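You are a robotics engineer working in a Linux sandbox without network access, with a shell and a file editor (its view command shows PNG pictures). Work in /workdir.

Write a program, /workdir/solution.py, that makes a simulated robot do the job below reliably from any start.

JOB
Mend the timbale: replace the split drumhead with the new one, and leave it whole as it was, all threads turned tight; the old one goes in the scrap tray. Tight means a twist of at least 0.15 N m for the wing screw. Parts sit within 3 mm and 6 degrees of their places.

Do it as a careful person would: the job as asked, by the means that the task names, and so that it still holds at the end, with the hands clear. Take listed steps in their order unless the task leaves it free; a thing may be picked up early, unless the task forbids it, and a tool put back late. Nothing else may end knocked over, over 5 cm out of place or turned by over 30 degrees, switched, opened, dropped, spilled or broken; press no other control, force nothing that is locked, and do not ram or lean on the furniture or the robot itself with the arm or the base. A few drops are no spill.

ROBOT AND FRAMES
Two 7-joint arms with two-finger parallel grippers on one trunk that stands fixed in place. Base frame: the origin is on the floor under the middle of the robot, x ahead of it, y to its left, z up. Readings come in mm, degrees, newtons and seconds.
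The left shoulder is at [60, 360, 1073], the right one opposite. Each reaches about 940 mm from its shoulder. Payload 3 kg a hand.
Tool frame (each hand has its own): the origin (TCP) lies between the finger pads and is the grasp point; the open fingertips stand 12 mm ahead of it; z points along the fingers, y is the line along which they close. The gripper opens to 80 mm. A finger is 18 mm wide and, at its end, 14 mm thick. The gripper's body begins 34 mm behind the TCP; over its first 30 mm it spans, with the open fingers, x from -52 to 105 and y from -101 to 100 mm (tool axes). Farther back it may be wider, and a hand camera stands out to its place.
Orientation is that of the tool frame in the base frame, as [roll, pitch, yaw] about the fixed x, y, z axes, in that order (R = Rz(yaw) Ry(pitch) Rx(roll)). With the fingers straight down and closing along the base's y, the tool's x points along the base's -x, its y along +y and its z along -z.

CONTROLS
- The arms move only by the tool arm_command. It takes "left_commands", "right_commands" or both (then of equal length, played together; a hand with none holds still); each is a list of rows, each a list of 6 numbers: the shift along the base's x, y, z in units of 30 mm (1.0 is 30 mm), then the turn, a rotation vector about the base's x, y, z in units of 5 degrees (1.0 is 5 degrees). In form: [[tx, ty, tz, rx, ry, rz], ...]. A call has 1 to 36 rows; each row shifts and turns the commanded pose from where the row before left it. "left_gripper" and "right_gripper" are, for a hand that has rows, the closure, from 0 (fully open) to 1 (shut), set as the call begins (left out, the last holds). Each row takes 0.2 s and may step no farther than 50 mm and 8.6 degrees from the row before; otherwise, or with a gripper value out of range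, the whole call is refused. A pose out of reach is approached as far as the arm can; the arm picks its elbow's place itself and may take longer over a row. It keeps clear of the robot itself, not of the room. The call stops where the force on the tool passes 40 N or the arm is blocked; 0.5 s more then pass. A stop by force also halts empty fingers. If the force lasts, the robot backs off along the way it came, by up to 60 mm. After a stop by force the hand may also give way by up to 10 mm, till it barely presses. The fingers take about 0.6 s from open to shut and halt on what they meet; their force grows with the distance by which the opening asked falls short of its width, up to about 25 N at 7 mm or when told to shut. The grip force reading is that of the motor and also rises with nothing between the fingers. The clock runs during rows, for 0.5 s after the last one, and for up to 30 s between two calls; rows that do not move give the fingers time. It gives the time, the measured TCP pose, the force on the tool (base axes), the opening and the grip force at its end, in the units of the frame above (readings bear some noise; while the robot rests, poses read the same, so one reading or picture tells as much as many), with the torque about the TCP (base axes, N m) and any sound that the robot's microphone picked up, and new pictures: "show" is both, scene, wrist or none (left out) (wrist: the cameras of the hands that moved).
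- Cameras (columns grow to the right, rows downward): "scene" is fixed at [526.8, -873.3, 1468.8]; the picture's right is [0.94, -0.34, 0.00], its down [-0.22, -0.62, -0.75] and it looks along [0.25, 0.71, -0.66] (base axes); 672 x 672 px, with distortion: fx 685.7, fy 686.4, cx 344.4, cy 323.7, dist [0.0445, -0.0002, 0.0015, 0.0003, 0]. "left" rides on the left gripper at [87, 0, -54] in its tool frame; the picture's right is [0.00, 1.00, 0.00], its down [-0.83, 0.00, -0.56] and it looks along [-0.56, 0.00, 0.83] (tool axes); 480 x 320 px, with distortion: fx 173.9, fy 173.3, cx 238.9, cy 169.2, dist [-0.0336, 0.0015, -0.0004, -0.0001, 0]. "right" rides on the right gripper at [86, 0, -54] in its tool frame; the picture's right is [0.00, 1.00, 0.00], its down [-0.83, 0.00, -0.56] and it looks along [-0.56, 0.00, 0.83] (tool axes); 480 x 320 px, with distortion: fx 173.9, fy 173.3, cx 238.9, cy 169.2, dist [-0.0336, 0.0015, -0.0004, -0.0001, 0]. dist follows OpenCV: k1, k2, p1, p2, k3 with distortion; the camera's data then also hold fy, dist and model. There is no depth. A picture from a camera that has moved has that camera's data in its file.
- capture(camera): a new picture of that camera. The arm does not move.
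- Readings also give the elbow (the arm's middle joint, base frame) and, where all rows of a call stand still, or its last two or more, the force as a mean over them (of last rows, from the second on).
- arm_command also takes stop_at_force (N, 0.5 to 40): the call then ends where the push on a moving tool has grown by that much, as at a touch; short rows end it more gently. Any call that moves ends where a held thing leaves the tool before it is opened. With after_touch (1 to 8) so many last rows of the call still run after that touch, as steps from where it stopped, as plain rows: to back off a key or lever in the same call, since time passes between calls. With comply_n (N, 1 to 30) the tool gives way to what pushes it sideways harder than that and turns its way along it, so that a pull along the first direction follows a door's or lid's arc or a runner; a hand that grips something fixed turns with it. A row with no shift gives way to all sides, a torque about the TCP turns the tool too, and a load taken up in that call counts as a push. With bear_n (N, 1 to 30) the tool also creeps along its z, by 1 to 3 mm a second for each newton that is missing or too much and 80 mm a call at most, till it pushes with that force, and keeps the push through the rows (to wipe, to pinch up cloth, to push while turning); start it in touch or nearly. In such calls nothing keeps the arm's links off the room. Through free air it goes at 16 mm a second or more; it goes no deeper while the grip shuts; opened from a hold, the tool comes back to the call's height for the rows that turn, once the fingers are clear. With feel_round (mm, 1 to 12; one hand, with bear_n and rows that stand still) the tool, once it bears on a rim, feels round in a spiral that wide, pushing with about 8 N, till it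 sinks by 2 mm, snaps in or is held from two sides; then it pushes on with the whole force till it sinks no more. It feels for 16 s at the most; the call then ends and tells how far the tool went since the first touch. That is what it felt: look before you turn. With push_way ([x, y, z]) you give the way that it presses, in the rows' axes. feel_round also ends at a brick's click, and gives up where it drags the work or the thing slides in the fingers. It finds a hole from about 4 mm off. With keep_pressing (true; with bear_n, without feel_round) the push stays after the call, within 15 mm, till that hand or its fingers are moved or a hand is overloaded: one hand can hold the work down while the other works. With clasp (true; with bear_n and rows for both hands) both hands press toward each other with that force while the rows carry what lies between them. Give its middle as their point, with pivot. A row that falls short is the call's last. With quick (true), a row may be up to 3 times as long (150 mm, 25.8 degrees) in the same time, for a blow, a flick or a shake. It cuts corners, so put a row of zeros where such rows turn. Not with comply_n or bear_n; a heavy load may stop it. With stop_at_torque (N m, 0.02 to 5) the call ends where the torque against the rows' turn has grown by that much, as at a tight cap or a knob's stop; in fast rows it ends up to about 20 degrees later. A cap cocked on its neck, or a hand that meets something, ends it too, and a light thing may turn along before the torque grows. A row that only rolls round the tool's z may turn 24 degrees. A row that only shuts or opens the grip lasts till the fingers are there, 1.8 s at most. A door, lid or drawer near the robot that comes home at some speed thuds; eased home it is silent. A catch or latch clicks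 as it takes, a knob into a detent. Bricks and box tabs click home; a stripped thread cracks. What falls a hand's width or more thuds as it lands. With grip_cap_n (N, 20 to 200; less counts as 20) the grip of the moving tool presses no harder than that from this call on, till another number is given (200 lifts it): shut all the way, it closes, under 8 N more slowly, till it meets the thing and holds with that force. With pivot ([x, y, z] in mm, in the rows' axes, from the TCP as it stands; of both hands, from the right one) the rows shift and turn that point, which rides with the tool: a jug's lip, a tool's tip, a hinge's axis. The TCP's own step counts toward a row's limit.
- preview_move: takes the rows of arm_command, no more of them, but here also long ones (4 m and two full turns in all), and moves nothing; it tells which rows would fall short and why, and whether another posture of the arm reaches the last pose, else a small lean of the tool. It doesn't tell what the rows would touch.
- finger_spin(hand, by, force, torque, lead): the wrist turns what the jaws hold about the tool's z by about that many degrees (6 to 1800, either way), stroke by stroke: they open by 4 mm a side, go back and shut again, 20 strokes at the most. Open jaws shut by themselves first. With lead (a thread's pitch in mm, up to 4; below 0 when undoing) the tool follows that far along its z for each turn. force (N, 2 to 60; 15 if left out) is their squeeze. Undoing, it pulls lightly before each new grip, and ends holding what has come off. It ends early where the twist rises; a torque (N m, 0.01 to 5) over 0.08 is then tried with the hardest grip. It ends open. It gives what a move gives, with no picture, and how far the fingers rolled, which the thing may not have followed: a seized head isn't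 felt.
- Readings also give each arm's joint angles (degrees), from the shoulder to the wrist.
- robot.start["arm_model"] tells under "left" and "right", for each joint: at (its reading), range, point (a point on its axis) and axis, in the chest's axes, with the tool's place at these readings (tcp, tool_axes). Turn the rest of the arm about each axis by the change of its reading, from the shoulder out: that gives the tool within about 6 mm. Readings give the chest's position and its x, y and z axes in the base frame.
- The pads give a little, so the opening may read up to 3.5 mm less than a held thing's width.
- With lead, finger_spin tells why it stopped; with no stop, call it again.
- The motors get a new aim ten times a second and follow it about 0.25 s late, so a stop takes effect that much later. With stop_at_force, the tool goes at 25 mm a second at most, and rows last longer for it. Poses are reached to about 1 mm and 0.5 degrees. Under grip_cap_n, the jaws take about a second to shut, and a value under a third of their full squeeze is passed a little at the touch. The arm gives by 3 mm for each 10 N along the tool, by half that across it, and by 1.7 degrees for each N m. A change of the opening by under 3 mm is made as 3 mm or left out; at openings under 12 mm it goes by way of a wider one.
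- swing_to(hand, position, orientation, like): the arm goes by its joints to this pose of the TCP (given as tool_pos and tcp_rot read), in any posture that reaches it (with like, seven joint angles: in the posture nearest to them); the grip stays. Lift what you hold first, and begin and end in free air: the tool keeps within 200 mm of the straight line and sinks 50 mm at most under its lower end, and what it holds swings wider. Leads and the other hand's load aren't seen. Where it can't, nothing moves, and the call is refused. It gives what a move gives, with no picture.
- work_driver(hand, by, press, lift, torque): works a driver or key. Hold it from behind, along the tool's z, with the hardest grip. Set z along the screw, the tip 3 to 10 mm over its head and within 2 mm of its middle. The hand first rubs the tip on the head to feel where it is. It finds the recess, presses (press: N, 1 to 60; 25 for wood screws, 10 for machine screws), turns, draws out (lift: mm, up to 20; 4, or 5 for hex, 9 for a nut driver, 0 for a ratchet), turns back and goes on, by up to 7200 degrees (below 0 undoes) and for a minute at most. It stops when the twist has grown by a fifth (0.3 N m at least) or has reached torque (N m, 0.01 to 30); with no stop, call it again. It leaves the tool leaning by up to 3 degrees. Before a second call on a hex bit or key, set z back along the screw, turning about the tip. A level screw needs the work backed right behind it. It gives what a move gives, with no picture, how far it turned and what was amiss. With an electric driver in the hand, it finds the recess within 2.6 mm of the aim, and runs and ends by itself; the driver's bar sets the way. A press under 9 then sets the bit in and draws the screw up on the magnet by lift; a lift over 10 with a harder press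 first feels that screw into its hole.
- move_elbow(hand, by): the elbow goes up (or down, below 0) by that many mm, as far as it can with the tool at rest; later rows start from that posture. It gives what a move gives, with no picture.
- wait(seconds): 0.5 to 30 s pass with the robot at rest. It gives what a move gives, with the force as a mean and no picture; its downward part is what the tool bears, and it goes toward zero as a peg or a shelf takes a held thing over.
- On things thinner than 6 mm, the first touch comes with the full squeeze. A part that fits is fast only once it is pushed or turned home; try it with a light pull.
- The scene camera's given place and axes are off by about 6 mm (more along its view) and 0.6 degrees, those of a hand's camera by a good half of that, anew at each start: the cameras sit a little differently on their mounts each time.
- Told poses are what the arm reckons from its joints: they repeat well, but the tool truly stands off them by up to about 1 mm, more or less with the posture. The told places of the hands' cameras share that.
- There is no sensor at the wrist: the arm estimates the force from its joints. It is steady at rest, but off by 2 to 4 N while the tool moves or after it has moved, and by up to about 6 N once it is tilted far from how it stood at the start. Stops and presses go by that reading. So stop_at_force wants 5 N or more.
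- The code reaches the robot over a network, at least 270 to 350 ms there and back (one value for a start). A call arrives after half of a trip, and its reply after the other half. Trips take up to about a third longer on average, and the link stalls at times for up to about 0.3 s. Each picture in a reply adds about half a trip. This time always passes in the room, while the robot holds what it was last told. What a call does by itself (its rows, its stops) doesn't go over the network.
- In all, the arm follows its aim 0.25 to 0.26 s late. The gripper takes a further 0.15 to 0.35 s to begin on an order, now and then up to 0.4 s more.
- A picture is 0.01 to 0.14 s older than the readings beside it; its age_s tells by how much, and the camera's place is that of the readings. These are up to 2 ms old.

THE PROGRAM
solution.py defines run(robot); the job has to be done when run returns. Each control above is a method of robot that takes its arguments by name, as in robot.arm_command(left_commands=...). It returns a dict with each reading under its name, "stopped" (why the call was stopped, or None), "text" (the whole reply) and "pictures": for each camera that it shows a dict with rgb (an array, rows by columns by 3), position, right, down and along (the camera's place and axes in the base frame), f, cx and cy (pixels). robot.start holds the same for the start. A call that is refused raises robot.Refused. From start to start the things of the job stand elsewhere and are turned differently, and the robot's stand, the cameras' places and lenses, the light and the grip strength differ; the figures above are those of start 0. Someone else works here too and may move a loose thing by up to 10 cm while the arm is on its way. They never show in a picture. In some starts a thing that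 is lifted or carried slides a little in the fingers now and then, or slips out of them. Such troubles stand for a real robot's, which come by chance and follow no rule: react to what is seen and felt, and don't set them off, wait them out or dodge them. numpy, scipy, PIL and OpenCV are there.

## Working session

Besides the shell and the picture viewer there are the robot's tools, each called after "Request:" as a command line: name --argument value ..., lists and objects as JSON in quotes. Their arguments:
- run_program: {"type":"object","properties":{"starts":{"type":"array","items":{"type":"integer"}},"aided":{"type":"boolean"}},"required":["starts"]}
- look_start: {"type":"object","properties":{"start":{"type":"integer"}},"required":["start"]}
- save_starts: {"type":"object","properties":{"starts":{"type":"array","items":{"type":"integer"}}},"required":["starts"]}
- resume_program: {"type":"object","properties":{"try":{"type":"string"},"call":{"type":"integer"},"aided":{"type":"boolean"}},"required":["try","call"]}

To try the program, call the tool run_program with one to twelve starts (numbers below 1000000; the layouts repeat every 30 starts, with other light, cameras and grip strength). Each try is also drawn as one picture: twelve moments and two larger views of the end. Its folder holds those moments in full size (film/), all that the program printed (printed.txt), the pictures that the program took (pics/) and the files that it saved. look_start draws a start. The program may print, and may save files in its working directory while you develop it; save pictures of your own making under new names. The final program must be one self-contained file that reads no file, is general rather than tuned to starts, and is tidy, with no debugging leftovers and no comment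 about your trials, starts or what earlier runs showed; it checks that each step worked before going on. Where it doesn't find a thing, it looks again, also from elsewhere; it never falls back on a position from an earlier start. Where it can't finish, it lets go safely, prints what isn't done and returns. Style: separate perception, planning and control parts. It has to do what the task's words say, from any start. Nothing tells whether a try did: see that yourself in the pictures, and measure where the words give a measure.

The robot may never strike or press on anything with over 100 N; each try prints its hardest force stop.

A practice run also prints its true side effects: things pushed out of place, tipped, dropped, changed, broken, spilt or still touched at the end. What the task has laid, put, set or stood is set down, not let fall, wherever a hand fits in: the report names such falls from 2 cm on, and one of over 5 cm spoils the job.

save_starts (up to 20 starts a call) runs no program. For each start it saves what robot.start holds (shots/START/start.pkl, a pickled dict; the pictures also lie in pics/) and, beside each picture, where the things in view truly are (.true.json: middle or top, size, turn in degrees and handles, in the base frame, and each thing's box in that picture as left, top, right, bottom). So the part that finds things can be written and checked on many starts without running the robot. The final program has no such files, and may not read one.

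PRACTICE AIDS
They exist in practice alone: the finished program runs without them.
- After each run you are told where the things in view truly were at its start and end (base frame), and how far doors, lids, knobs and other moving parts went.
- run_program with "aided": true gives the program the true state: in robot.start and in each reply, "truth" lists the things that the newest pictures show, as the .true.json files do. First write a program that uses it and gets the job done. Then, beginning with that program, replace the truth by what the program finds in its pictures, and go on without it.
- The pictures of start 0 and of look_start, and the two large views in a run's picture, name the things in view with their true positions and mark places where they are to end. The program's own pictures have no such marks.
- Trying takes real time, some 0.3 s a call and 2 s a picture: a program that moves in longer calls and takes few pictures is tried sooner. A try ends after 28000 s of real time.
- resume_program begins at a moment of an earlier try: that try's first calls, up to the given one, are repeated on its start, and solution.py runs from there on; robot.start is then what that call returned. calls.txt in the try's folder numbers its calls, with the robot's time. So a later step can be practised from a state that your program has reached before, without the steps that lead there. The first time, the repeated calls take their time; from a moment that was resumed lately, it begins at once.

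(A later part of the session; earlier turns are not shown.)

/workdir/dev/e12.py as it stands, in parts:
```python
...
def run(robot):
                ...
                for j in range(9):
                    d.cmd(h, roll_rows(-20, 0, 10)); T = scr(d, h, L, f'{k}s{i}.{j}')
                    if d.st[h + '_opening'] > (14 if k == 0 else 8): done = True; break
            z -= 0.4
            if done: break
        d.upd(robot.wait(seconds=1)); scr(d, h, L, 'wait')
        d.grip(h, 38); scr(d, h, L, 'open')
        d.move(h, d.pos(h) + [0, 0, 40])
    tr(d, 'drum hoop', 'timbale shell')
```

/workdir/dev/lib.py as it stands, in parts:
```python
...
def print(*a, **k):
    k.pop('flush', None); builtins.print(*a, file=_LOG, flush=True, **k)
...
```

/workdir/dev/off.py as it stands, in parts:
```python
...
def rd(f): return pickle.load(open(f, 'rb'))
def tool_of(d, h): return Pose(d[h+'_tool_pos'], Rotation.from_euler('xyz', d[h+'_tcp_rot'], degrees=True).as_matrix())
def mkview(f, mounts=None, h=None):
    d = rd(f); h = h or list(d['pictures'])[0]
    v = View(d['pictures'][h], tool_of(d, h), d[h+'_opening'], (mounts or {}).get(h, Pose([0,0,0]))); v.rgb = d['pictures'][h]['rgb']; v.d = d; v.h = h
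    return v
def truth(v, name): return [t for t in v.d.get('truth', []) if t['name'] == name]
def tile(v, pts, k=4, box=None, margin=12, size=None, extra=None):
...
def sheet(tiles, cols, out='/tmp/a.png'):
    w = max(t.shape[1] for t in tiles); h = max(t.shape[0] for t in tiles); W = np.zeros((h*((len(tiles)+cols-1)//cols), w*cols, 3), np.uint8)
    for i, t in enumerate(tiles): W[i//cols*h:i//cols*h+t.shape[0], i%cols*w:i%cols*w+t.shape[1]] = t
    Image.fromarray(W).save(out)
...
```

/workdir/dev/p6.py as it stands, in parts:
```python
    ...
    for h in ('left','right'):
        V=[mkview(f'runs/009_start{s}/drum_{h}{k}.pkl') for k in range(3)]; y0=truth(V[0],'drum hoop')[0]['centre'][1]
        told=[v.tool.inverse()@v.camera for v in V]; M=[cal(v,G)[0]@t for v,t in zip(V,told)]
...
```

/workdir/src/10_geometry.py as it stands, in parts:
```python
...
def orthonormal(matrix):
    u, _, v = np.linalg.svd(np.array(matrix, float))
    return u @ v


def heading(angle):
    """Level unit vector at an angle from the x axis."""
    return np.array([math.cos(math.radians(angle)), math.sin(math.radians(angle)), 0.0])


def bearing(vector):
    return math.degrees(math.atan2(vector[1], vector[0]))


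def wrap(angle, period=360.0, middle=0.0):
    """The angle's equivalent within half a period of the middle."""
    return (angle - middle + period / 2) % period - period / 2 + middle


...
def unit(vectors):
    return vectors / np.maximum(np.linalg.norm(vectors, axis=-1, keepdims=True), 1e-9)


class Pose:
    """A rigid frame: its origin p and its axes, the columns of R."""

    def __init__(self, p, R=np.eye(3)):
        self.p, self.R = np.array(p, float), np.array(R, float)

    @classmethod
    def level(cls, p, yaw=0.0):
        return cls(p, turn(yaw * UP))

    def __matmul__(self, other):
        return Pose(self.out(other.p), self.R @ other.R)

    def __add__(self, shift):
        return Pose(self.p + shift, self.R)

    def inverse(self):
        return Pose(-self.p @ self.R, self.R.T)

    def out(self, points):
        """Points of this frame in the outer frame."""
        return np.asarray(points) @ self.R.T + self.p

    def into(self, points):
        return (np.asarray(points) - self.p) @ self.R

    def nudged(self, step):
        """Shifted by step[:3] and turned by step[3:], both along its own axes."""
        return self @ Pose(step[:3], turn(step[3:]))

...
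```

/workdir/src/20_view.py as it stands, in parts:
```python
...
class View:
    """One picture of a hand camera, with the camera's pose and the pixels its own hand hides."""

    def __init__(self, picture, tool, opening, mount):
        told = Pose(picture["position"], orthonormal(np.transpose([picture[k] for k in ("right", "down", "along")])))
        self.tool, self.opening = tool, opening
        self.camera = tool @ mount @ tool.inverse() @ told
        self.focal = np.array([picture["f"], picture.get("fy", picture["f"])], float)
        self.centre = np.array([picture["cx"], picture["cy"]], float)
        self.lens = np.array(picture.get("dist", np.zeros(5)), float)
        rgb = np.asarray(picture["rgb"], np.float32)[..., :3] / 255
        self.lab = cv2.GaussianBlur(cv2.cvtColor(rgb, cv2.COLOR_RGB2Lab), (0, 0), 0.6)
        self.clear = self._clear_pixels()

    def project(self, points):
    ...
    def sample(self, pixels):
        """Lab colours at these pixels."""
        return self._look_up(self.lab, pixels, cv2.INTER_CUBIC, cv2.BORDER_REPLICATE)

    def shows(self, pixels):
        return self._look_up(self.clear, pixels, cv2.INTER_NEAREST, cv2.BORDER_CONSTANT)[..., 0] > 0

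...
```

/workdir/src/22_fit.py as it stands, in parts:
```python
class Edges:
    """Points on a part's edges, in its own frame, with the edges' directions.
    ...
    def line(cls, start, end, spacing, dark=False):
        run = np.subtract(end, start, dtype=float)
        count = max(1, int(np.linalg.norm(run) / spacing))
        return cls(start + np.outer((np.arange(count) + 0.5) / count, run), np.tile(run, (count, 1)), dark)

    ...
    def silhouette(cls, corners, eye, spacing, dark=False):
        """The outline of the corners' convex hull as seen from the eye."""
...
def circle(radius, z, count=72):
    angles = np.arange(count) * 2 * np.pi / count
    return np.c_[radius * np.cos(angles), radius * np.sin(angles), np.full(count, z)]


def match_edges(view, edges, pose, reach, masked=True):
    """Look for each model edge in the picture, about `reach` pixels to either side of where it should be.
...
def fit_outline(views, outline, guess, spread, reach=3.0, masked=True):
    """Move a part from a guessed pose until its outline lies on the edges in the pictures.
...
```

```bash
cd /workdir; cat > dev/p5.py <<'EOF'
exec(open('dev/off.py').read())
for h in ('left','right'):
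    M=[]
    for s in range(30):
        v=mkview(f'shots/{s}/start.pkl',h=h); M.append((v.tool.inverse()@v.camera).p)
    print(h,np.mean(M,0),np.std(M,0),M[0])
for f in sorted(glob.glob('runs/011_start0/*.pkl'))+sorted(glob.glob('runs/010_start5/pre*.pkl')):
    if f.endswith('/s.pkl'): continue
    v=mkview(f); print(f[5:],v.h,v.opening,(v.tool.inverse()@v.camera).p,v.tool.p)
EOF
python3 dev/p5.py
```

```text
left [ 86.51  -0.03 -54.05] [0.54 0.52 0.41] [ 86.2    0.65 -54.2 ]
right [ 86.56  -0.03 -52.68] [0.39 0.46 0.2 ] [ 85.9   0.2 -52.4]
011_start0/a.pkl left 3.2 [ 86.32   0.36 -54.25] [712.1 -49.2 924.2]
011_start0/bare.pkl left 80.0 [ 85.01   0.3  -55.59] [ 690.1 -130.5  944.7]
011_start0/downp.pkl left 3.2 [ 86.09   0.72 -54.  ] [649.7 235.8 803.2]
011_start0/nabove.pkl left 6.4 [ 85.37  -0.1  -55.01] [709.9 -45.4 888.8]
011_start0/ndone.pkl left 40.4 [ 86.07  -0.19 -53.84] [711.5 -15.3 854.6]
011_start0/nhook.pkl left 6.4 [ 86.1   -0.61 -54.08] [710.4 -45.  884.7]
011_start0/nlift.pkl left 6.4 [ 86.03  -0.5  -54.14] [818.1 268.  935.1]
011_start0/nlow.pkl left 40.4 [ 86.13  -0.39 -54.46] [711.3 -41.5 859.3]
011_start0/nopen.pkl left 40.4 [ 86.02  -0.54 -54.16] [710.4 -44.9 884.8]
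011_start0/npre.pkl left 80.0 [ 86.4   -0.33 -54.04] [817.4 281.  815.6]
011_start0/nshut.pkl left 6.4 [ 86.16  -0.6  -54.15] [818.4 268.1 834.1]
011_start0/nup.pkl left 80.0 [ 86.16  -0.5  -54.09] [818.4 268.2 834.2]
011_start0/oabove.pkl right 6.0 [ 86.11  -0.61 -52.6 ] [ 775.4 -499.2  863.2]
011_start0/odone.pkl right 80.0 [ 86.23  -0.13 -52.84] [ 744.  -531.5  914.9]
011_start0/olift.pkl right 6.0 [ 85.82  -0.87 -53.27] [ 710.2 -204.5  931. ]
011_start0/olow.pkl right 80.0 [ 86.32  -0.29 -52.8 ] [ 772.3 -503.   815.3]
011_start0/opre.pkl right 79.6 [ 86.02  -1.19 -53.15] [ 709.4 -228.4  867.5]
011_start0/oshut.pkl right 6.0 [ 85.96  -0.71 -53.15] [ 710.1 -208.1  880.1]
011_start0/otouch.pkl right 6.0 [ 86.52  -0.8  -52.64] [ 775.7 -499.4  846.2]
011_start0/oup.pkl right 79.6 [ 85.86  -0.93 -53.19] [ 710.1 -208.   880.5]
011_start0/over.pkl left 3.2 [ 85.99   0.7  -54.15] [650.7 236.2 830.3]
011_start0/parked.pkl left 80.0 [ 86.12   0.8  -54.05] [659.8 155.3 909.7]
011_start0/seated.pkl left 40.4 [ 87.11   0.49 -54.6 ] [ 690.4 -129.8  960.2]
011_start0/shell.pkl right 80.0 [ 85.61   0.07 -52.85] [ 689.9 -130.   959.6]
010_start5/pre0.pkl left 80.1 [ 87.17   0.06 -53.61] [807.  442.6 825.8]
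010_start5/pre1.pkl left 79.5 [ 86.98  -0.89 -54.35] [807.3 440.5 824. ]
010_start5/pre2.pkl left 80.1 [ 87.29  -0.25 -54.13] [808.2 423.8 819.9]
010_start5/pre3.pkl left 80.1 [ 87.1   -0.69 -54.58] [808.3 426.4 824.4]
```

```bash
cd /workdir; python3 - <<'EOF'
s=open('src/20_view.py').read()
a=s.index('    def __init__(self, picture, tool, opening, mount)'); b=s.index('        self.focal')
s=s[:a]+'''    def __init__(self, picture, camera, tool, opening):
        self.camera, self.tool, self.opening = camera, tool, opening
'''+s[b:]
open('src/20_view.py','w').write(s)
s=open('src/10_geometry.py').read()
s=s.replace('''    def __matmul__''','''    @classmethod
    def mean(cls, poses):
        return cls(np.mean([pose.p for pose in poses], 0), orthonormal(np.mean([pose.R for pose in poses], 0)))

    def __matmul__''')
open('src/10_geometry.py','w').write(s)
s=open('dev/off.py').read()
a=s.index('def mkview'); b=s.index('def truth')
s=s[:a]+'''def mkview(f, cams=None, h=None):
    d = rd(f); h = h or list(d['pictures'])[0]
    v = (cams[h] if cams else HandCamera()).view(d['pictures'][h], tool_of(d, h), d[h+'_opening']); v.rgb = d['pictures'][h]['rgb']; v.d = d; v.h = h
    return v
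def cams_for(run):
    s = int(run.split('start')[-1]); C = {h: HandCamera() for h in ('left', 'right')}
    for h in C: mkview(f'/workdir/shots/{s%30}/start.pkl', C, h) if s < 30 else None
    for f in sorted(glob.glob(f'{run}/*.pkl'))[:24]:
        d = rd(f)
        if 'pictures' in d and list(d['pictures'])[0] in C: mkview(f, C)
    return C
'''+s[b:]
open('dev/off.py','w').write(s)
EOF
cat > src/24_camera.py <<'EOF'

def pad_edges(opening):
    """The edges of the two black finger pads that stand out clearly, in the tool's frame."""
    lines = []
    for side in (-1, 1):
        corners = (PAD_OUTLINE + [0, opening / 2, 0]) * [1, side, 1]
        for start, end in zip(corners, corners[1:]):
            start, end = (start, end)[::-side]
            lines.append(Edges.line(start + 0.15 * (end - start), end + 0.15 * (start - end), 1.0, dark=True))
    return sum(lines[1:], lines[0])


def camera_mount(view):
    """The camera's true pose on its hand, from where the finger pads show; None if they are not clear."""
    eye = view.tool.into(view.camera.p)
    edges = pad_edges(view.opening)
    edges.points = edges.points - eye
    told = view.tool @ Pose(eye)
    pixels = view.project(told.out(edges.points))
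    normals = unit(view.project(told.out(edges.points + 0.1 * unit(edges.directions))) - pixels)[:, ::-1] * [-1, 1]
    shifts = np.array(list(itertools.product(np.arange(-12.0, 12.1), repeat=3)))
    pixels = view.project(told.out(edges.points + shifts[:, None]))
    outside, inside = view.sample(pixels + 1.5 * normals)[..., 0], view.sample(pixels - 1.5 * normals)[..., 0]
    score = np.clip(outside - inside, -5, 20) - 0.3 * np.maximum(inside - 25, 0)
    guess = told.nudged(np.r_[shifts[np.argmax(score.mean(1))], 0, 0, 0])
    pose, support = fit_outline([view], lambda _: edges, guess, [3, 3, 3, 0.1, 0.1, 0.1], reach=2, masked=False)
    return Pose(eye) @ pose.inverse() @ view.camera if support > 0.6 else None


class HandCamera:
    """Turns a hand camera's pictures into views, and learns from the first few how it sits on its mount."""

    def __init__(self):
        self.told_mounts, self.seen_mounts = [], []

    def view(self, picture, tool, opening):
        told = Pose(picture["position"], orthonormal(np.transpose([picture[k] for k in ("right", "down", "along")])))
        self.told_mounts.append(tool.inverse() @ told)
        tool = told @ Pose.mean(self.told_mounts).inverse()
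        if len(self.seen_mounts) < 5 and opening > 75:
            mount = camera_mount(View(picture, told, tool, opening))
            if mount is not None:
                self.seen_mounts.append(mount)
        if not self.seen_mounts:
            return View(picture, told, tool, opening)
        middle = np.median([mount.p for mount in self.seen_mounts], 0)
        return View(picture, tool @ Pose(middle, Pose.mean(self.told_mounts).R), tool, opening)

EOF
cat > src/15_parts.py <<'EOF'
FINGER_SECTION = [(-1, 13), (16, 13), (-1, -12), (50, -34), (20, -40)]
EDGE_CONTRAST = 5.0
PAD_OUTLINE = np.array([(9, 2, 10.6), (9, 10, 10.6), (9, 10, -4), (-10, 10, -4), (-10, 2, -4)]) + [-1.7, 0, 1.0]
EOF
cat > dev/p7.py <<'EOF'
exec(open('dev/off.py').read())
M={'left':[], 'right':[]}
for s in range(30):
    for h in M:
        c=HandCamera(); v=mkview(f'shots/{s}/start.pkl',{h:c},h)
        if c.seen_mounts: M[h].append(c.seen_mounts[0].p-c.told_mounts[0].p)
        else: print('fail',s,h)
for h in M: print(h,np.mean(M[h],0),np.std(M[h],0),np.abs(M[h]).max(0))
T=[]
C=cams_for('runs/009_start2')
for f,c in (('rack',[825,190,779]),('pre0',[825,190,779]),('drum_left0',[710,-130,830]),('drum_left1',[710,-130,830])):
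    v=mkview(f'runs/009_start2/{f}.pkl',C); c=np.array(c)
    if f[0]=='d': P=np.vstack([circle(88,2,120),circle(84,24,120)])+c; Q=np.vstack([circle(80,24,120),circle(77.5,11,120)])+c
    else: P=np.vstack([circle(84,0,120),circle(84,7,120)])+c; Q=circle(77.5,11,120)+c
    T.append(tile(v,P,3.4,size=200,extra=Q))
sheet(T,2)
EOF
python3 dev/p7.py
```

```text
left [0.32 0.69 0.84] [3.1  2.4  3.72] [8.16 4.35 7.35]
right [ 0.35  0.64 -1.36] [3.18 2.83 3.55] [7.36 5.31 7.96]
```

View /tmp/a.png

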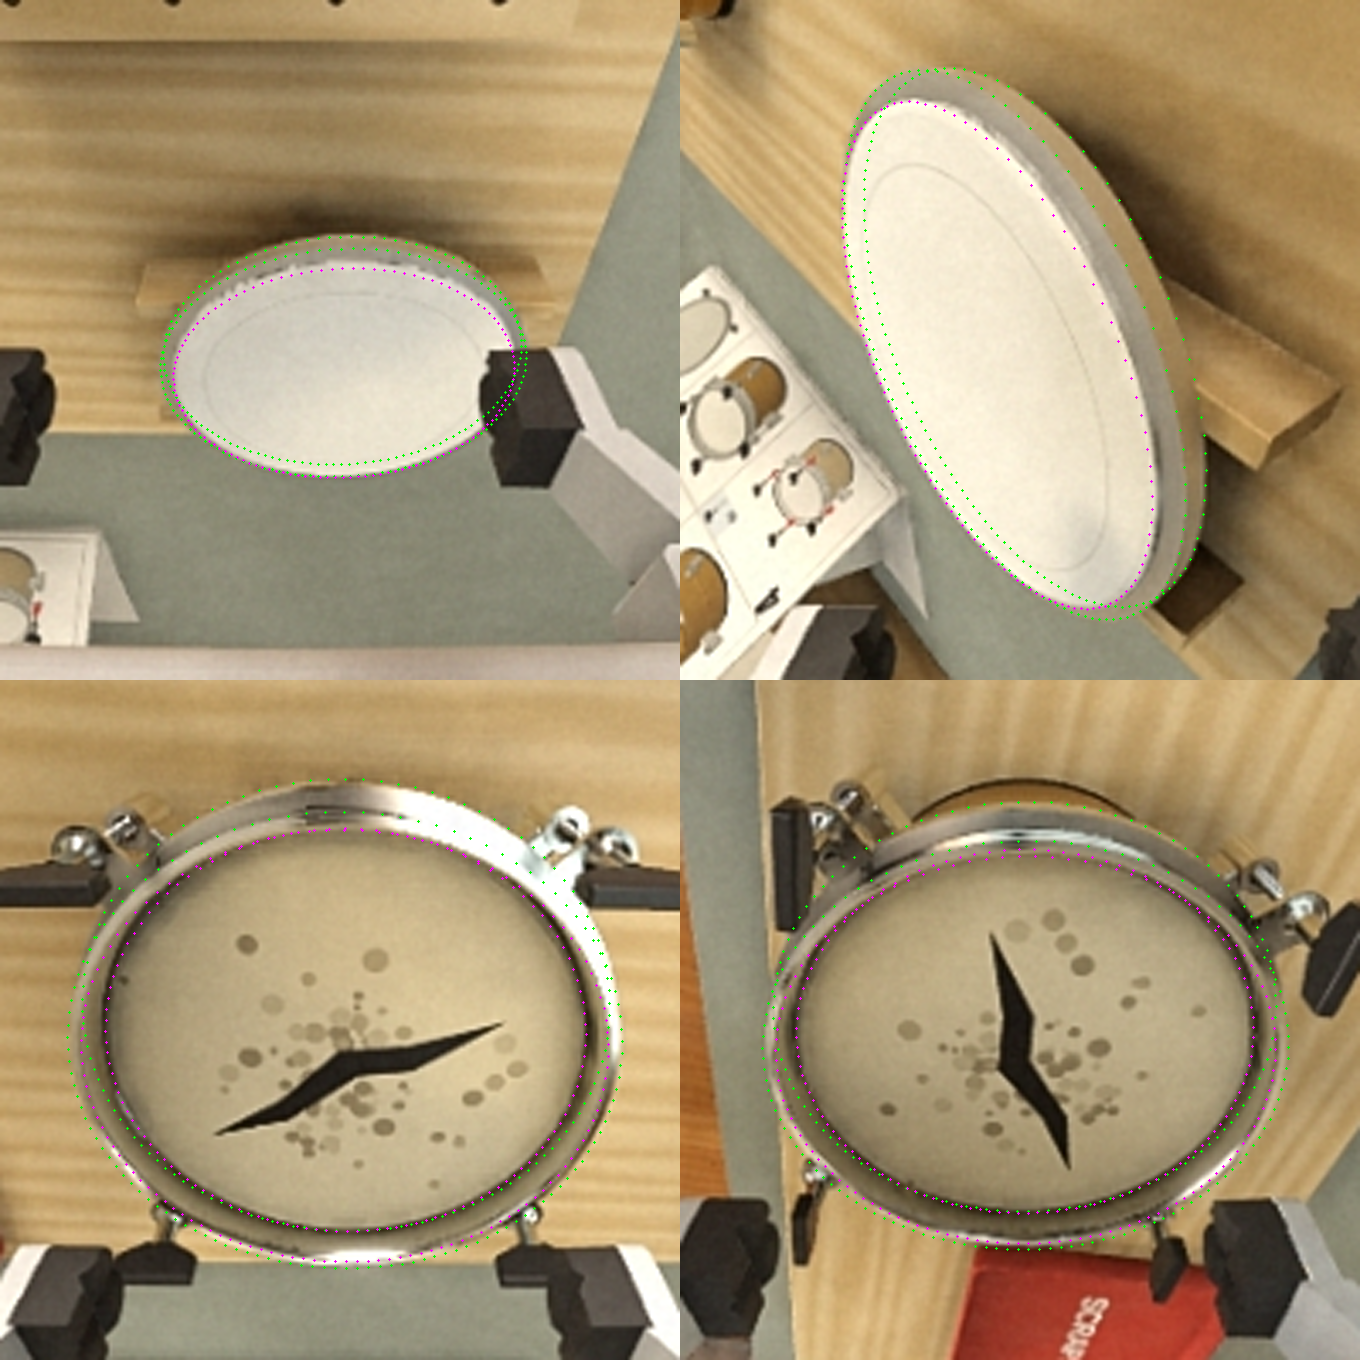

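```bash
cd /workdir; cat > dev/p7.py <<'EOF'
exec(open('dev/off.py').read())
C=cams_for('runs/011_start0'); T=[]
for f,b in (('011_start0/parked',(90,40,390,270)),('011_start0/npre',(60,0,360,230)),('011_start0/opre',(90,20,390,250)),('011_start0/over',(20,0,320,230))):
    v=mkview(f'runs/{f}.pkl',C); T.append(tile(v,np.zeros((1,2)),2.2,b)); print(truth(v,'drum hoop'),[(t['centre'],t['foot_top_z'],t['tilt']) for t in truth(v,'wing screw')])
sheet(T,2)
EOF
python3 dev/p7.py | head -1
```

```text
[{'name': 'drum hoop', 'centre': [651.0, 154.0, 790.0], 'size': [176.0, 176.0, 22.0], 'yaw': -89.0, 'tilt': 0, 'foot_top_z': [779.0, 801.0]}] [([721.0, 86.0, 787.0], [748.0, 825.0], 3), ([719.0, 226.0, 786.0], [748.0, 825.0], 4), ([579.0, 223.0, 781.0], [744.0, 819.0], 0), ([582.0, 82.0, 781.0], [744.0, 819.0], 0)]
```

View /tmp/a.png

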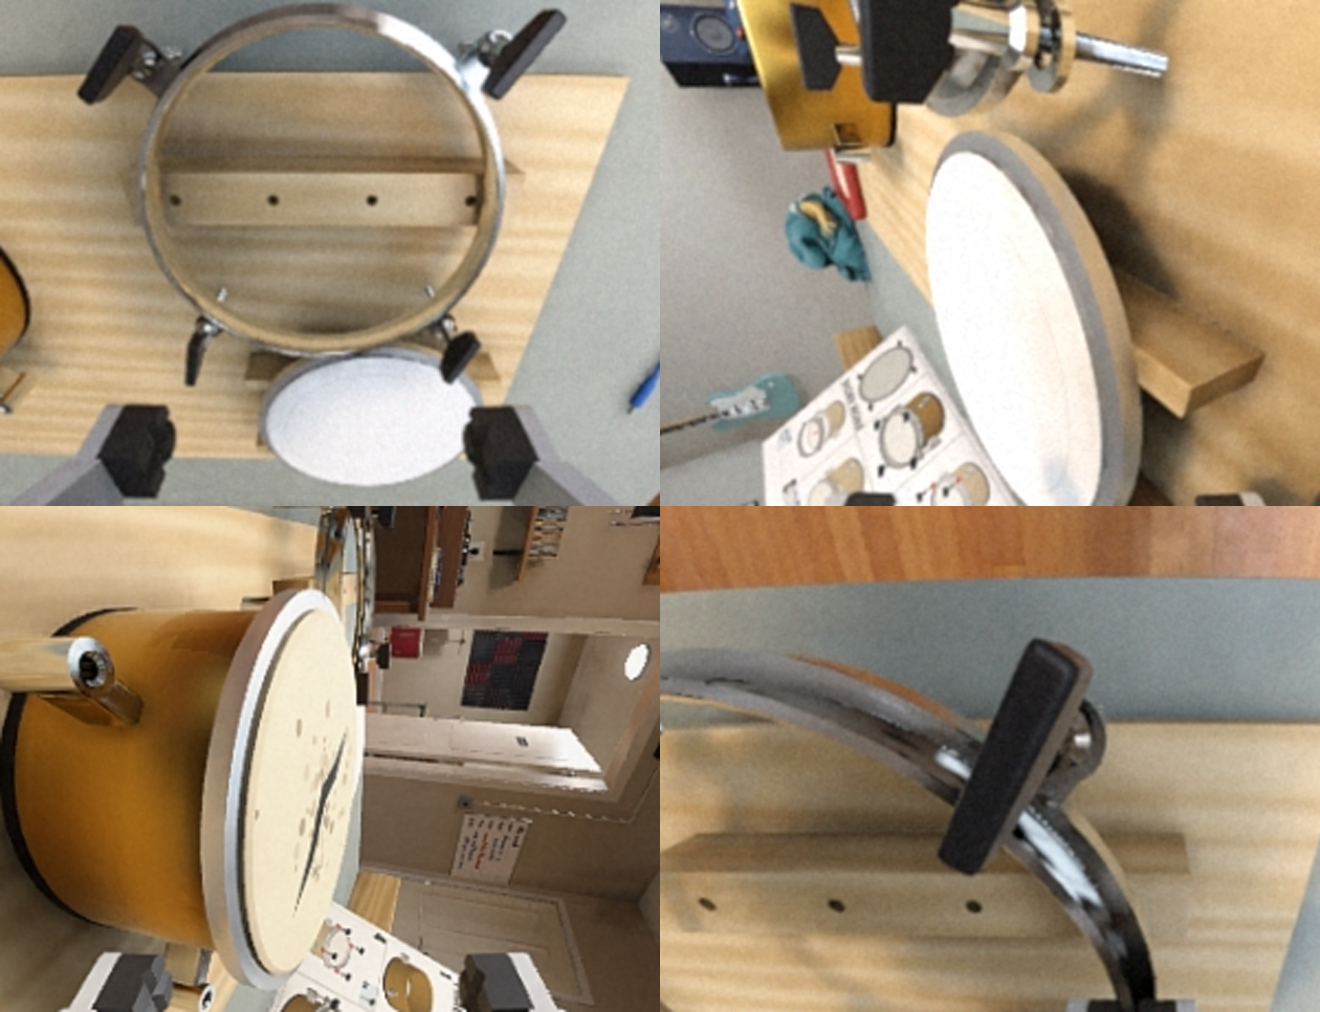

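```bash
cd /workdir; cat > dev/p8.py <<'EOF'
exec(open('dev/off.py').read())
from scipy.optimize import minimize
V=[]
for s in (1,2,4,5,6,7,8,10,11,12,13):
    C=cams_for(f'runs/009_start{s}')
    for h in ('left','right'):
        for k in range(3):
            v=mkview(f'runs/009_start{s}/drum_{h}{k}.pkl',C); v.y0=truth(v,'drum hoop')[0]['centre'][1]; V.append(v)
# edge map over (r,z) for near / side / far sectors
R=np.arange(74,92,.25); Z=np.arange(-2,26,.5); out=[]
for name,sect in (('near',(0,25)),('mid',(65,115)),('far',(155,180))):
    acc=np.zeros((len(Z),len(R))); n=0
    for v in V:
        c=np.array([710,v.y0,832.]); b=bearing(v.camera.p-c)
        for a in range(0,360,4):
            if sect[0]<=abs(wrap(a-b))<=sect[1] and abs(wrap(a,90))<30:
                P=c+R[None,:,None]*heading(a)+Z[:,None,None]*UP; uv=v.project(P)
                if not v.shows(uv).all(): continue
                nn=unit(v.project(P+heading(a+90)*.1)-uv)[...,::-1]*[-1,1]
                g=np.linalg.norm((v.sample(uv+.5*nn)-v.sample(uv-.5*nn))*[1,1.5,1.5],axis=-1); acc+=g**2/(g**2+100); n+=1
    im=cv2.applyColorMap((acc/n*255).astype(np.uint8)[::-1],cv2.COLORMAP_JET)[...,::-1]; im=cv2.resize(im,(len(R)*6,len(Z)*12),interpolation=cv2.INTER_LINEAR)
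    for r in range(74,92,2): x=int((r-74)*24+3); cv2.line(im,(x,0),(x,999),(255,255,255),1); cv2.putText(im,str(r),(x+2,14),0,.5,(0,0,0),2)
    for z in range(0,26,4): y=int((25.5-z)*24+6); cv2.line(im,(0,y),(999,y),(255,255,255),1); cv2.putText(im,str(z),(2,y-2),0,.5,(0,0,0),2)
    out.append(im)
sheet(out,3)
# wing shape
def wing_corners(q):
    w,t,h1,w2,H=q; return np.array([(sx*x,sy*t,z) for sx in (-1,1) for sy in (-1,1) for x,z in ((w,0),(w,-h1),(w2,-H))])
W=[]
for v in V:
    for sx in (-1,1):
        for sy in (-1,1):
            p=Pose.level([710+70*sx,v.y0+70*sy,872],90)
            if np.linalg.norm(p.p-v.camera.p)<165 and v.shows(v.project(p.p[None]))[0]:
                f,sup=fit_outline([v],lambda e:Edges.silhouette(wing_corners([15,3,10,6,16]),e,1.5,True),p,[1,1,.3,0,0,1],2); W.append((v,f))
print(len(W))
def sc(q):
    t=0
    for v,p in W[::2]:
        _,_,o,d=match_edges(v,Edges.silhouette(wing_corners(q),p.into(v.camera.p),1.,True),p,1.5); t+=(d*np.exp(-o**2/1.0)).mean()
    return -t/len(W[::2])
q=np.array([15,3,10,6,16.]); r=minimize(sc,q,method='Nelder-Mead',options=dict(initial_simplex=np.vstack([q,q+np.diag([.5,.5,2,2,2])]),maxfev=200)); print(r.x,r.fun,sc(q))
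EOF
time python3 dev/p8.py
```

```text
90
[14.74  2.85 10.79  7.55 12.67] -0.533095292134257 -0.4722011306151009
real	0m37.950s
user	0m37.656s
sys	0m3.386s
```

View /tmp/a.png

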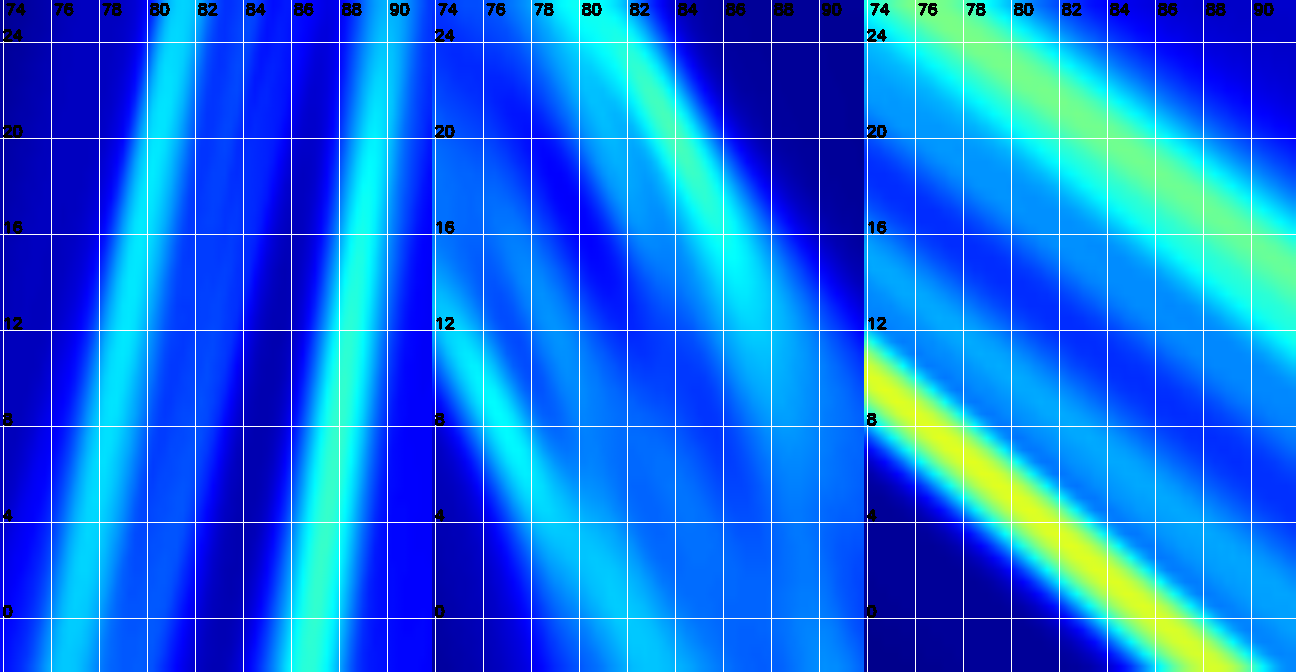

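```bash
cd /workdir; cat > dev/p9.py <<'EOF'
exec(open('dev/off.py').read())
def emap(items,R,Z,angs):
    acc=np.zeros((len(Z),len(R))); n=0
    for v,c,b in items:
        for a in angs:
            a=a+b; P=c+R[None,:,None]*heading(a)+Z[:,None,None]*UP; uv=v.project(P)
            if not v.shows(uv).all(): continue
            nn=unit(v.project(P+heading(a+90)*.1)-uv)[...,::-1]*[-1,1]
            g=np.linalg.norm((v.sample(uv+.5*nn)-v.sample(uv-.5*nn))*[1,1.5,1.5],axis=-1); acc+=g**2/(g**2+100); n+=1
    acc/=n; im=cv2.applyColorMap(((acc-acc.min())/np.ptp(acc)*255).astype(np.uint8)[::-1],cv2.COLORMAP_JET)[...,::-1]; im=cv2.resize(im,(len(R)*6,len(Z)*12),interpolation=cv2.INTER_LINEAR)
    for r in range(0,14,2): x=int((r-R[0])*24+3); cv2.line(im,(x,0),(x,999),(255,255,255),1); cv2.putText(im,str(r),(x+2,14),0,.5,(0,0,0),2)
    for z in range(int(Z[0]),int(Z[-1]),4): y=int((Z[-1]-z)*24+6); cv2.line(im,(0,y),(999,y),(255,255,255),1); cv2.putText(im,str(z),(2,y-2),0,.5,(0,0,0),2)
    return im
I=[]
for s in (1,2,4,5,6,7,8,10,11,12,13):
    C=cams_for(f'runs/009_start{s}')
    for h in ('left','right'):
        for k in range(3):
            v=mkview(f'runs/009_start{s}/drum_{h}{k}.pkl',C); y0=truth(v,'drum hoop')[0]['centre'][1]
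            for b in (45,135,225,315):
                c=np.array([710,y0,832.])+99*heading(b)
                if gap(c,v.camera.p)<110: I.append((v,c,b))
R=np.arange(1,13,.25); out=[emap(I,R,np.arange(0,20,.5),range(-100,101,10))]
C=cams_for('runs/011_start0'); I=[]
for f in ('011_start0/shell','011_start0/opre','011_start0/bare','012_start0/seated','012_start0/parked'):
    v=mkview(f'runs/{f}.pkl',C); t=truth(v,'timbale shell'); t=t[0] if t else last; last=t; print(f,t)
    for b in (45,135,225,315):
        c=np.array(t['centre'][:2]+[790.])+99*heading(b+t['yaw'])
        if gap(c,v.camera.p)<110: I.append((v,c,b+t['yaw']))
out.append(emap(I,R,np.arange(4,24,.5),range(-100,101,10)))
T=[tile(v,np.vstack([circle(6.25,13.5,24),circle(3,13.5,12)])+c,6,size=40,margin=0) for v,c,b in I]
sheet(T,4,'/tmp/b.png'); out.append(np.array(Image.open('/tmp/b.png')))
Image.fromarray(np.hstack([o[:480] if len(o)>=480 else np.pad(o,((0,480-len(o)),(0,0),(0,0))) for o in out])).save('/tmp/a.png')
EOF
time python3 dev/p9.py
```

```text
011_start0/shell {'name': 'timbale shell', 'centre': [711.0, -129.0, 794.0], 'size': [153.0, 153.0, 90.0], 'yaw': -91.0, 'tilt': 0, 'foot_top_z': [749.0, 839.0]}
011_start0/opre {'name': 'timbale shell', 'centre': [711.0, -129.0, 794.0], 'size': [153.0, 153.0, 90.0], 'yaw': -91.0, 'tilt': 0, 'foot_top_z': [749.0, 839.0]}
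011_start0/bare {'name': 'timbale shell', 'centre': [711.0, -129.0, 794.0], 'size': [153.0, 153.0, 90.0], 'yaw': -91.0, 'tilt': 0, 'foot_top_z': [749.0, 839.0]}
012_start0/seated {'name': 'timbale shell', 'centre': [711.0, -129.0, 794.0], 'size': [153.0, 153.0, 90.0], 'yaw': -91.0, 'tilt': 0, 'foot_top_z': [749.0, 839.0]}
012_start0/parked {'name': 'timbale shell', 'centre': [711.0, -129.0, 794.0], 'size': [153.0, 153.0, 90.0], 'yaw': -91.0, 'tilt': 0, 'foot_top_z': [749.0, 839.0]}
real	0m33.719s
user	0m33.865s
sys	0m4.196s
```

View /tmp/a.png

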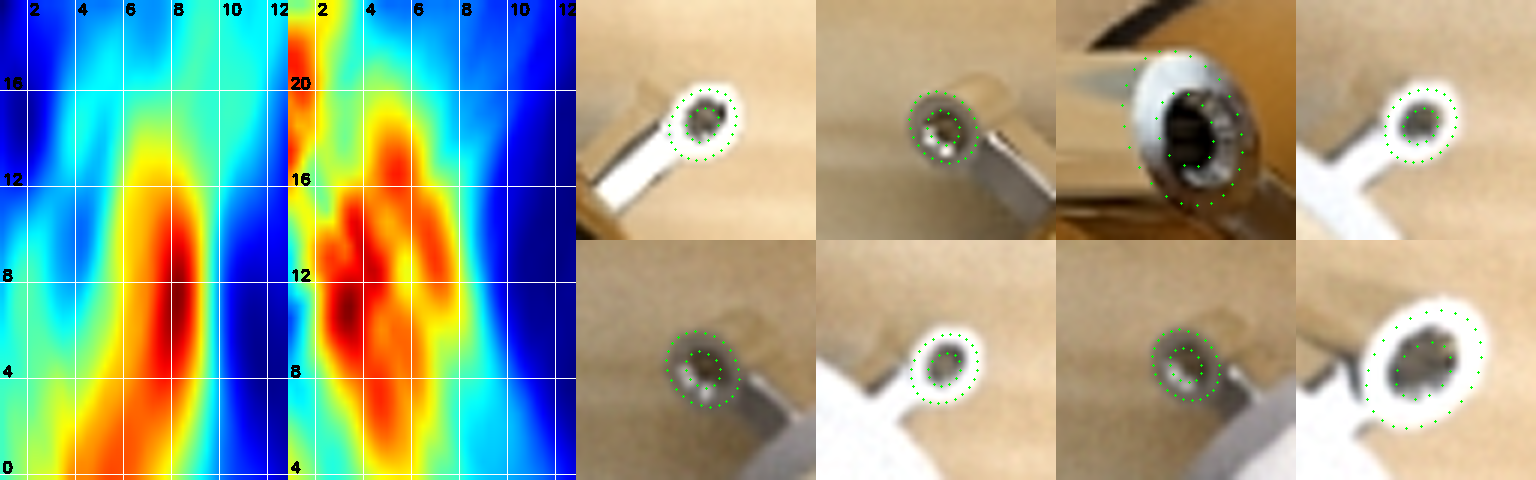

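```bash
cd /workdir; cat > dev/p7.py <<'EOF'
exec(open('dev/off.py').read())
C=cams_for('runs/011_start0'); T=[]
for f,n in (('011_start0/nlift','new drumhead'),('012_start0/nabove','new drumhead'),('011_start0/olift','split drumhead'),('012_start0/ndone','new drumhead')):
    v=mkview(f'runs/{f}.pkl',C); t=truth(v,n)[0]; c=v.tool.into(t['centre']); print(c,t['tilt']); T.append(tile(v,np.zeros((1,2)),1.35,(0,0,480,320)))
sheet(T,2)
EOF
python3 dev/p7.py; grep -h "<" runs/011_start0/log.txt runs/012_start0/log.txt | cut -c1-150
```

```text
[ 0.62 -2.72 93.27] 13
[ 0.81 -3.57 93.08] 13
[ 0.53 -0.23 91.1 ] 17
[  0.73 103.51 148.83] 0
<over> t=618.8 o=3.2 g=24.5 intool=[ -1. -81.  14.] tilt=5 yaw=-89.0 c=[652.0, 155.0, 816.0] 
<downp> t=622.7 o=3.2 g=24.7 intool=[ -0. -82.  12.] tilt=5 yaw=-89.0 c=[650.0, 154.0, 792.0] 
<opre> t=642.9 o=79.6 g=0.0 intool=[ -0.  -5. 104.] tilt=0 yaw=-91.0 c=[713.0, -129.0, 835.0] 
<oup> t=647.4 o=79.6 g=0.2 intool=[  1. -18.  88.] tilt=4 yaw=-91.0 c=[712.0, -128.0, 840.0] 
<oshut> t=649.6 o=6.0 g=24.6 intool=[-0. -0. 90.] tilt=17 yaw=-91.0 c=[713.0, -121.0, 856.0] 
<olift> t=652.5 o=6.0 g=24.5 intool=[ 0. -1. 91.] tilt=17 yaw=-91.0 c=[713.0, -117.0, 907.0] 
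<oabove> t=657.3 o=6.0 g=24.5 intool=[-1. -1. 91.] tilt=32 yaw=-134.0 c=[831.0, -444.0, 817.0] 
<otouch> t=659.9 o=6.0 g=25.0 intool=[ 1.  0. 91.] tilt=31 yaw=-134.0 c=[831.0, -443.0, 801.0] 
<olow> t=664.1 o=80.0 g=0.0 intool=[ 1. -2. 97.] tilt=0 yaw=-134.0 c=[827.0, -447.0, 758.0] 
<odone> t=667.9 o=80.0 g=0.0 intool=[  1. -61. 187.] tilt=0 yaw=-134.0 c=[827.0, -447.0, 758.0] 
<npre> t=680.5 o=80.0 g=0.2 intool=[  0. -23.  94.] tilt=0 yaw=-90.0 c=[825.0, 190.0, 784.0] 
<nup> t=685.2 o=80.0 g=0.1 intool=[ 1. 15. 90.] tilt=5 yaw=-90.0 c=[825.0, 188.0, 792.0] 
<nshut> t=687.8 o=6.4 g=25.1 intool=[ 0. -4. 93.] tilt=18 yaw=-90.0 c=[826.0, 179.0, 808.0] 
<nlift> t=690.5 o=6.4 g=25.2 intool=[ 0. -3. 93.] tilt=13 yaw=-90.0 c=[826.0, 177.0, 916.0] 
<nabove> t=695.2 o=6.4 g=25.0 intool=[ 1. -3. 93.] tilt=13 yaw=-96.0 c=[709.0, -136.0, 869.0] 
<nhook> t=697.3 o=6.4 g=24.7 intool=[-0. -3. 93.] tilt=14 yaw=-96.0 c=[710.0, -136.0, 865.0] 
<nopen> t=699.4 o=40.4 g=0.2 intool=[-0. 11. 95.] tilt=12 yaw=-96.0 c=[710.0, -134.0, 851.0] 
<nlow> t=702.7 o=40.4 g=0.0 intool=[  1. -11.  92.] tilt=3 yaw=-95.0 c=[710.0, -132.0, 839.0] 
<ndone> t=706.3 o=40.4 g=0.0 intool=[  2. -26. 115.] tilt=3 yaw=-95.0 c=[710.0, -132.0, 839.0] 
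<nabove> t=695.2 o=6.4 g=24.5 intool=[ 1. -4. 93.] tilt=13 yaw=-115.0 c=[708.0, -136.0, 867.0] 
<nhook> t=697.4 o=6.4 g=25.1 intool=[ 0. -4. 93.] tilt=13 yaw=-115.0 c=[708.0, -137.0, 851.0] 
<nback> t=699.7 o=6.4 g=24.7 intool=[ 0. -5. 93.] tilt=13 yaw=-116.0 c=[709.0, -131.0, 851.0] 
<nopen> t=702.5 o=80.0 g=0.0 intool=[-0. 11. 96.] tilt=0 yaw=-115.0 c=[710.0, -130.0, 835.0] 
<ndone> t=708.2 o=80.0 g=0.1 intool=[  1. 103. 149.] tilt=0 yaw=-115.0 c=[710.0, -130.0, 835.0] 
<hup> t=737.6 o=3.2 g=24.9 intool=[ -0. -81.  14.] tilt=1 yaw=-89.0 c=[651.0, 154.0, 927.0] 
<habove> t=743.0 o=3.2 g=25.0 intool=[ -0. -81.  13.] tilt=1 yaw=-91.0 c=[710.0, -130.0, 863.0] 
<hnear> t=746.1 o=3.2 g=24.5 intool=[ -0. -81.  13.] tilt=1 yaw=-91.0 c=[710.0, -130.0, 848.0] 
<hdown> t=748.7 o=3.2 g=25.4 intool=[ -0. -82.  13.] tilt=0 yaw=-91.0 c=[710.0, -130.0, 844.0] 
```

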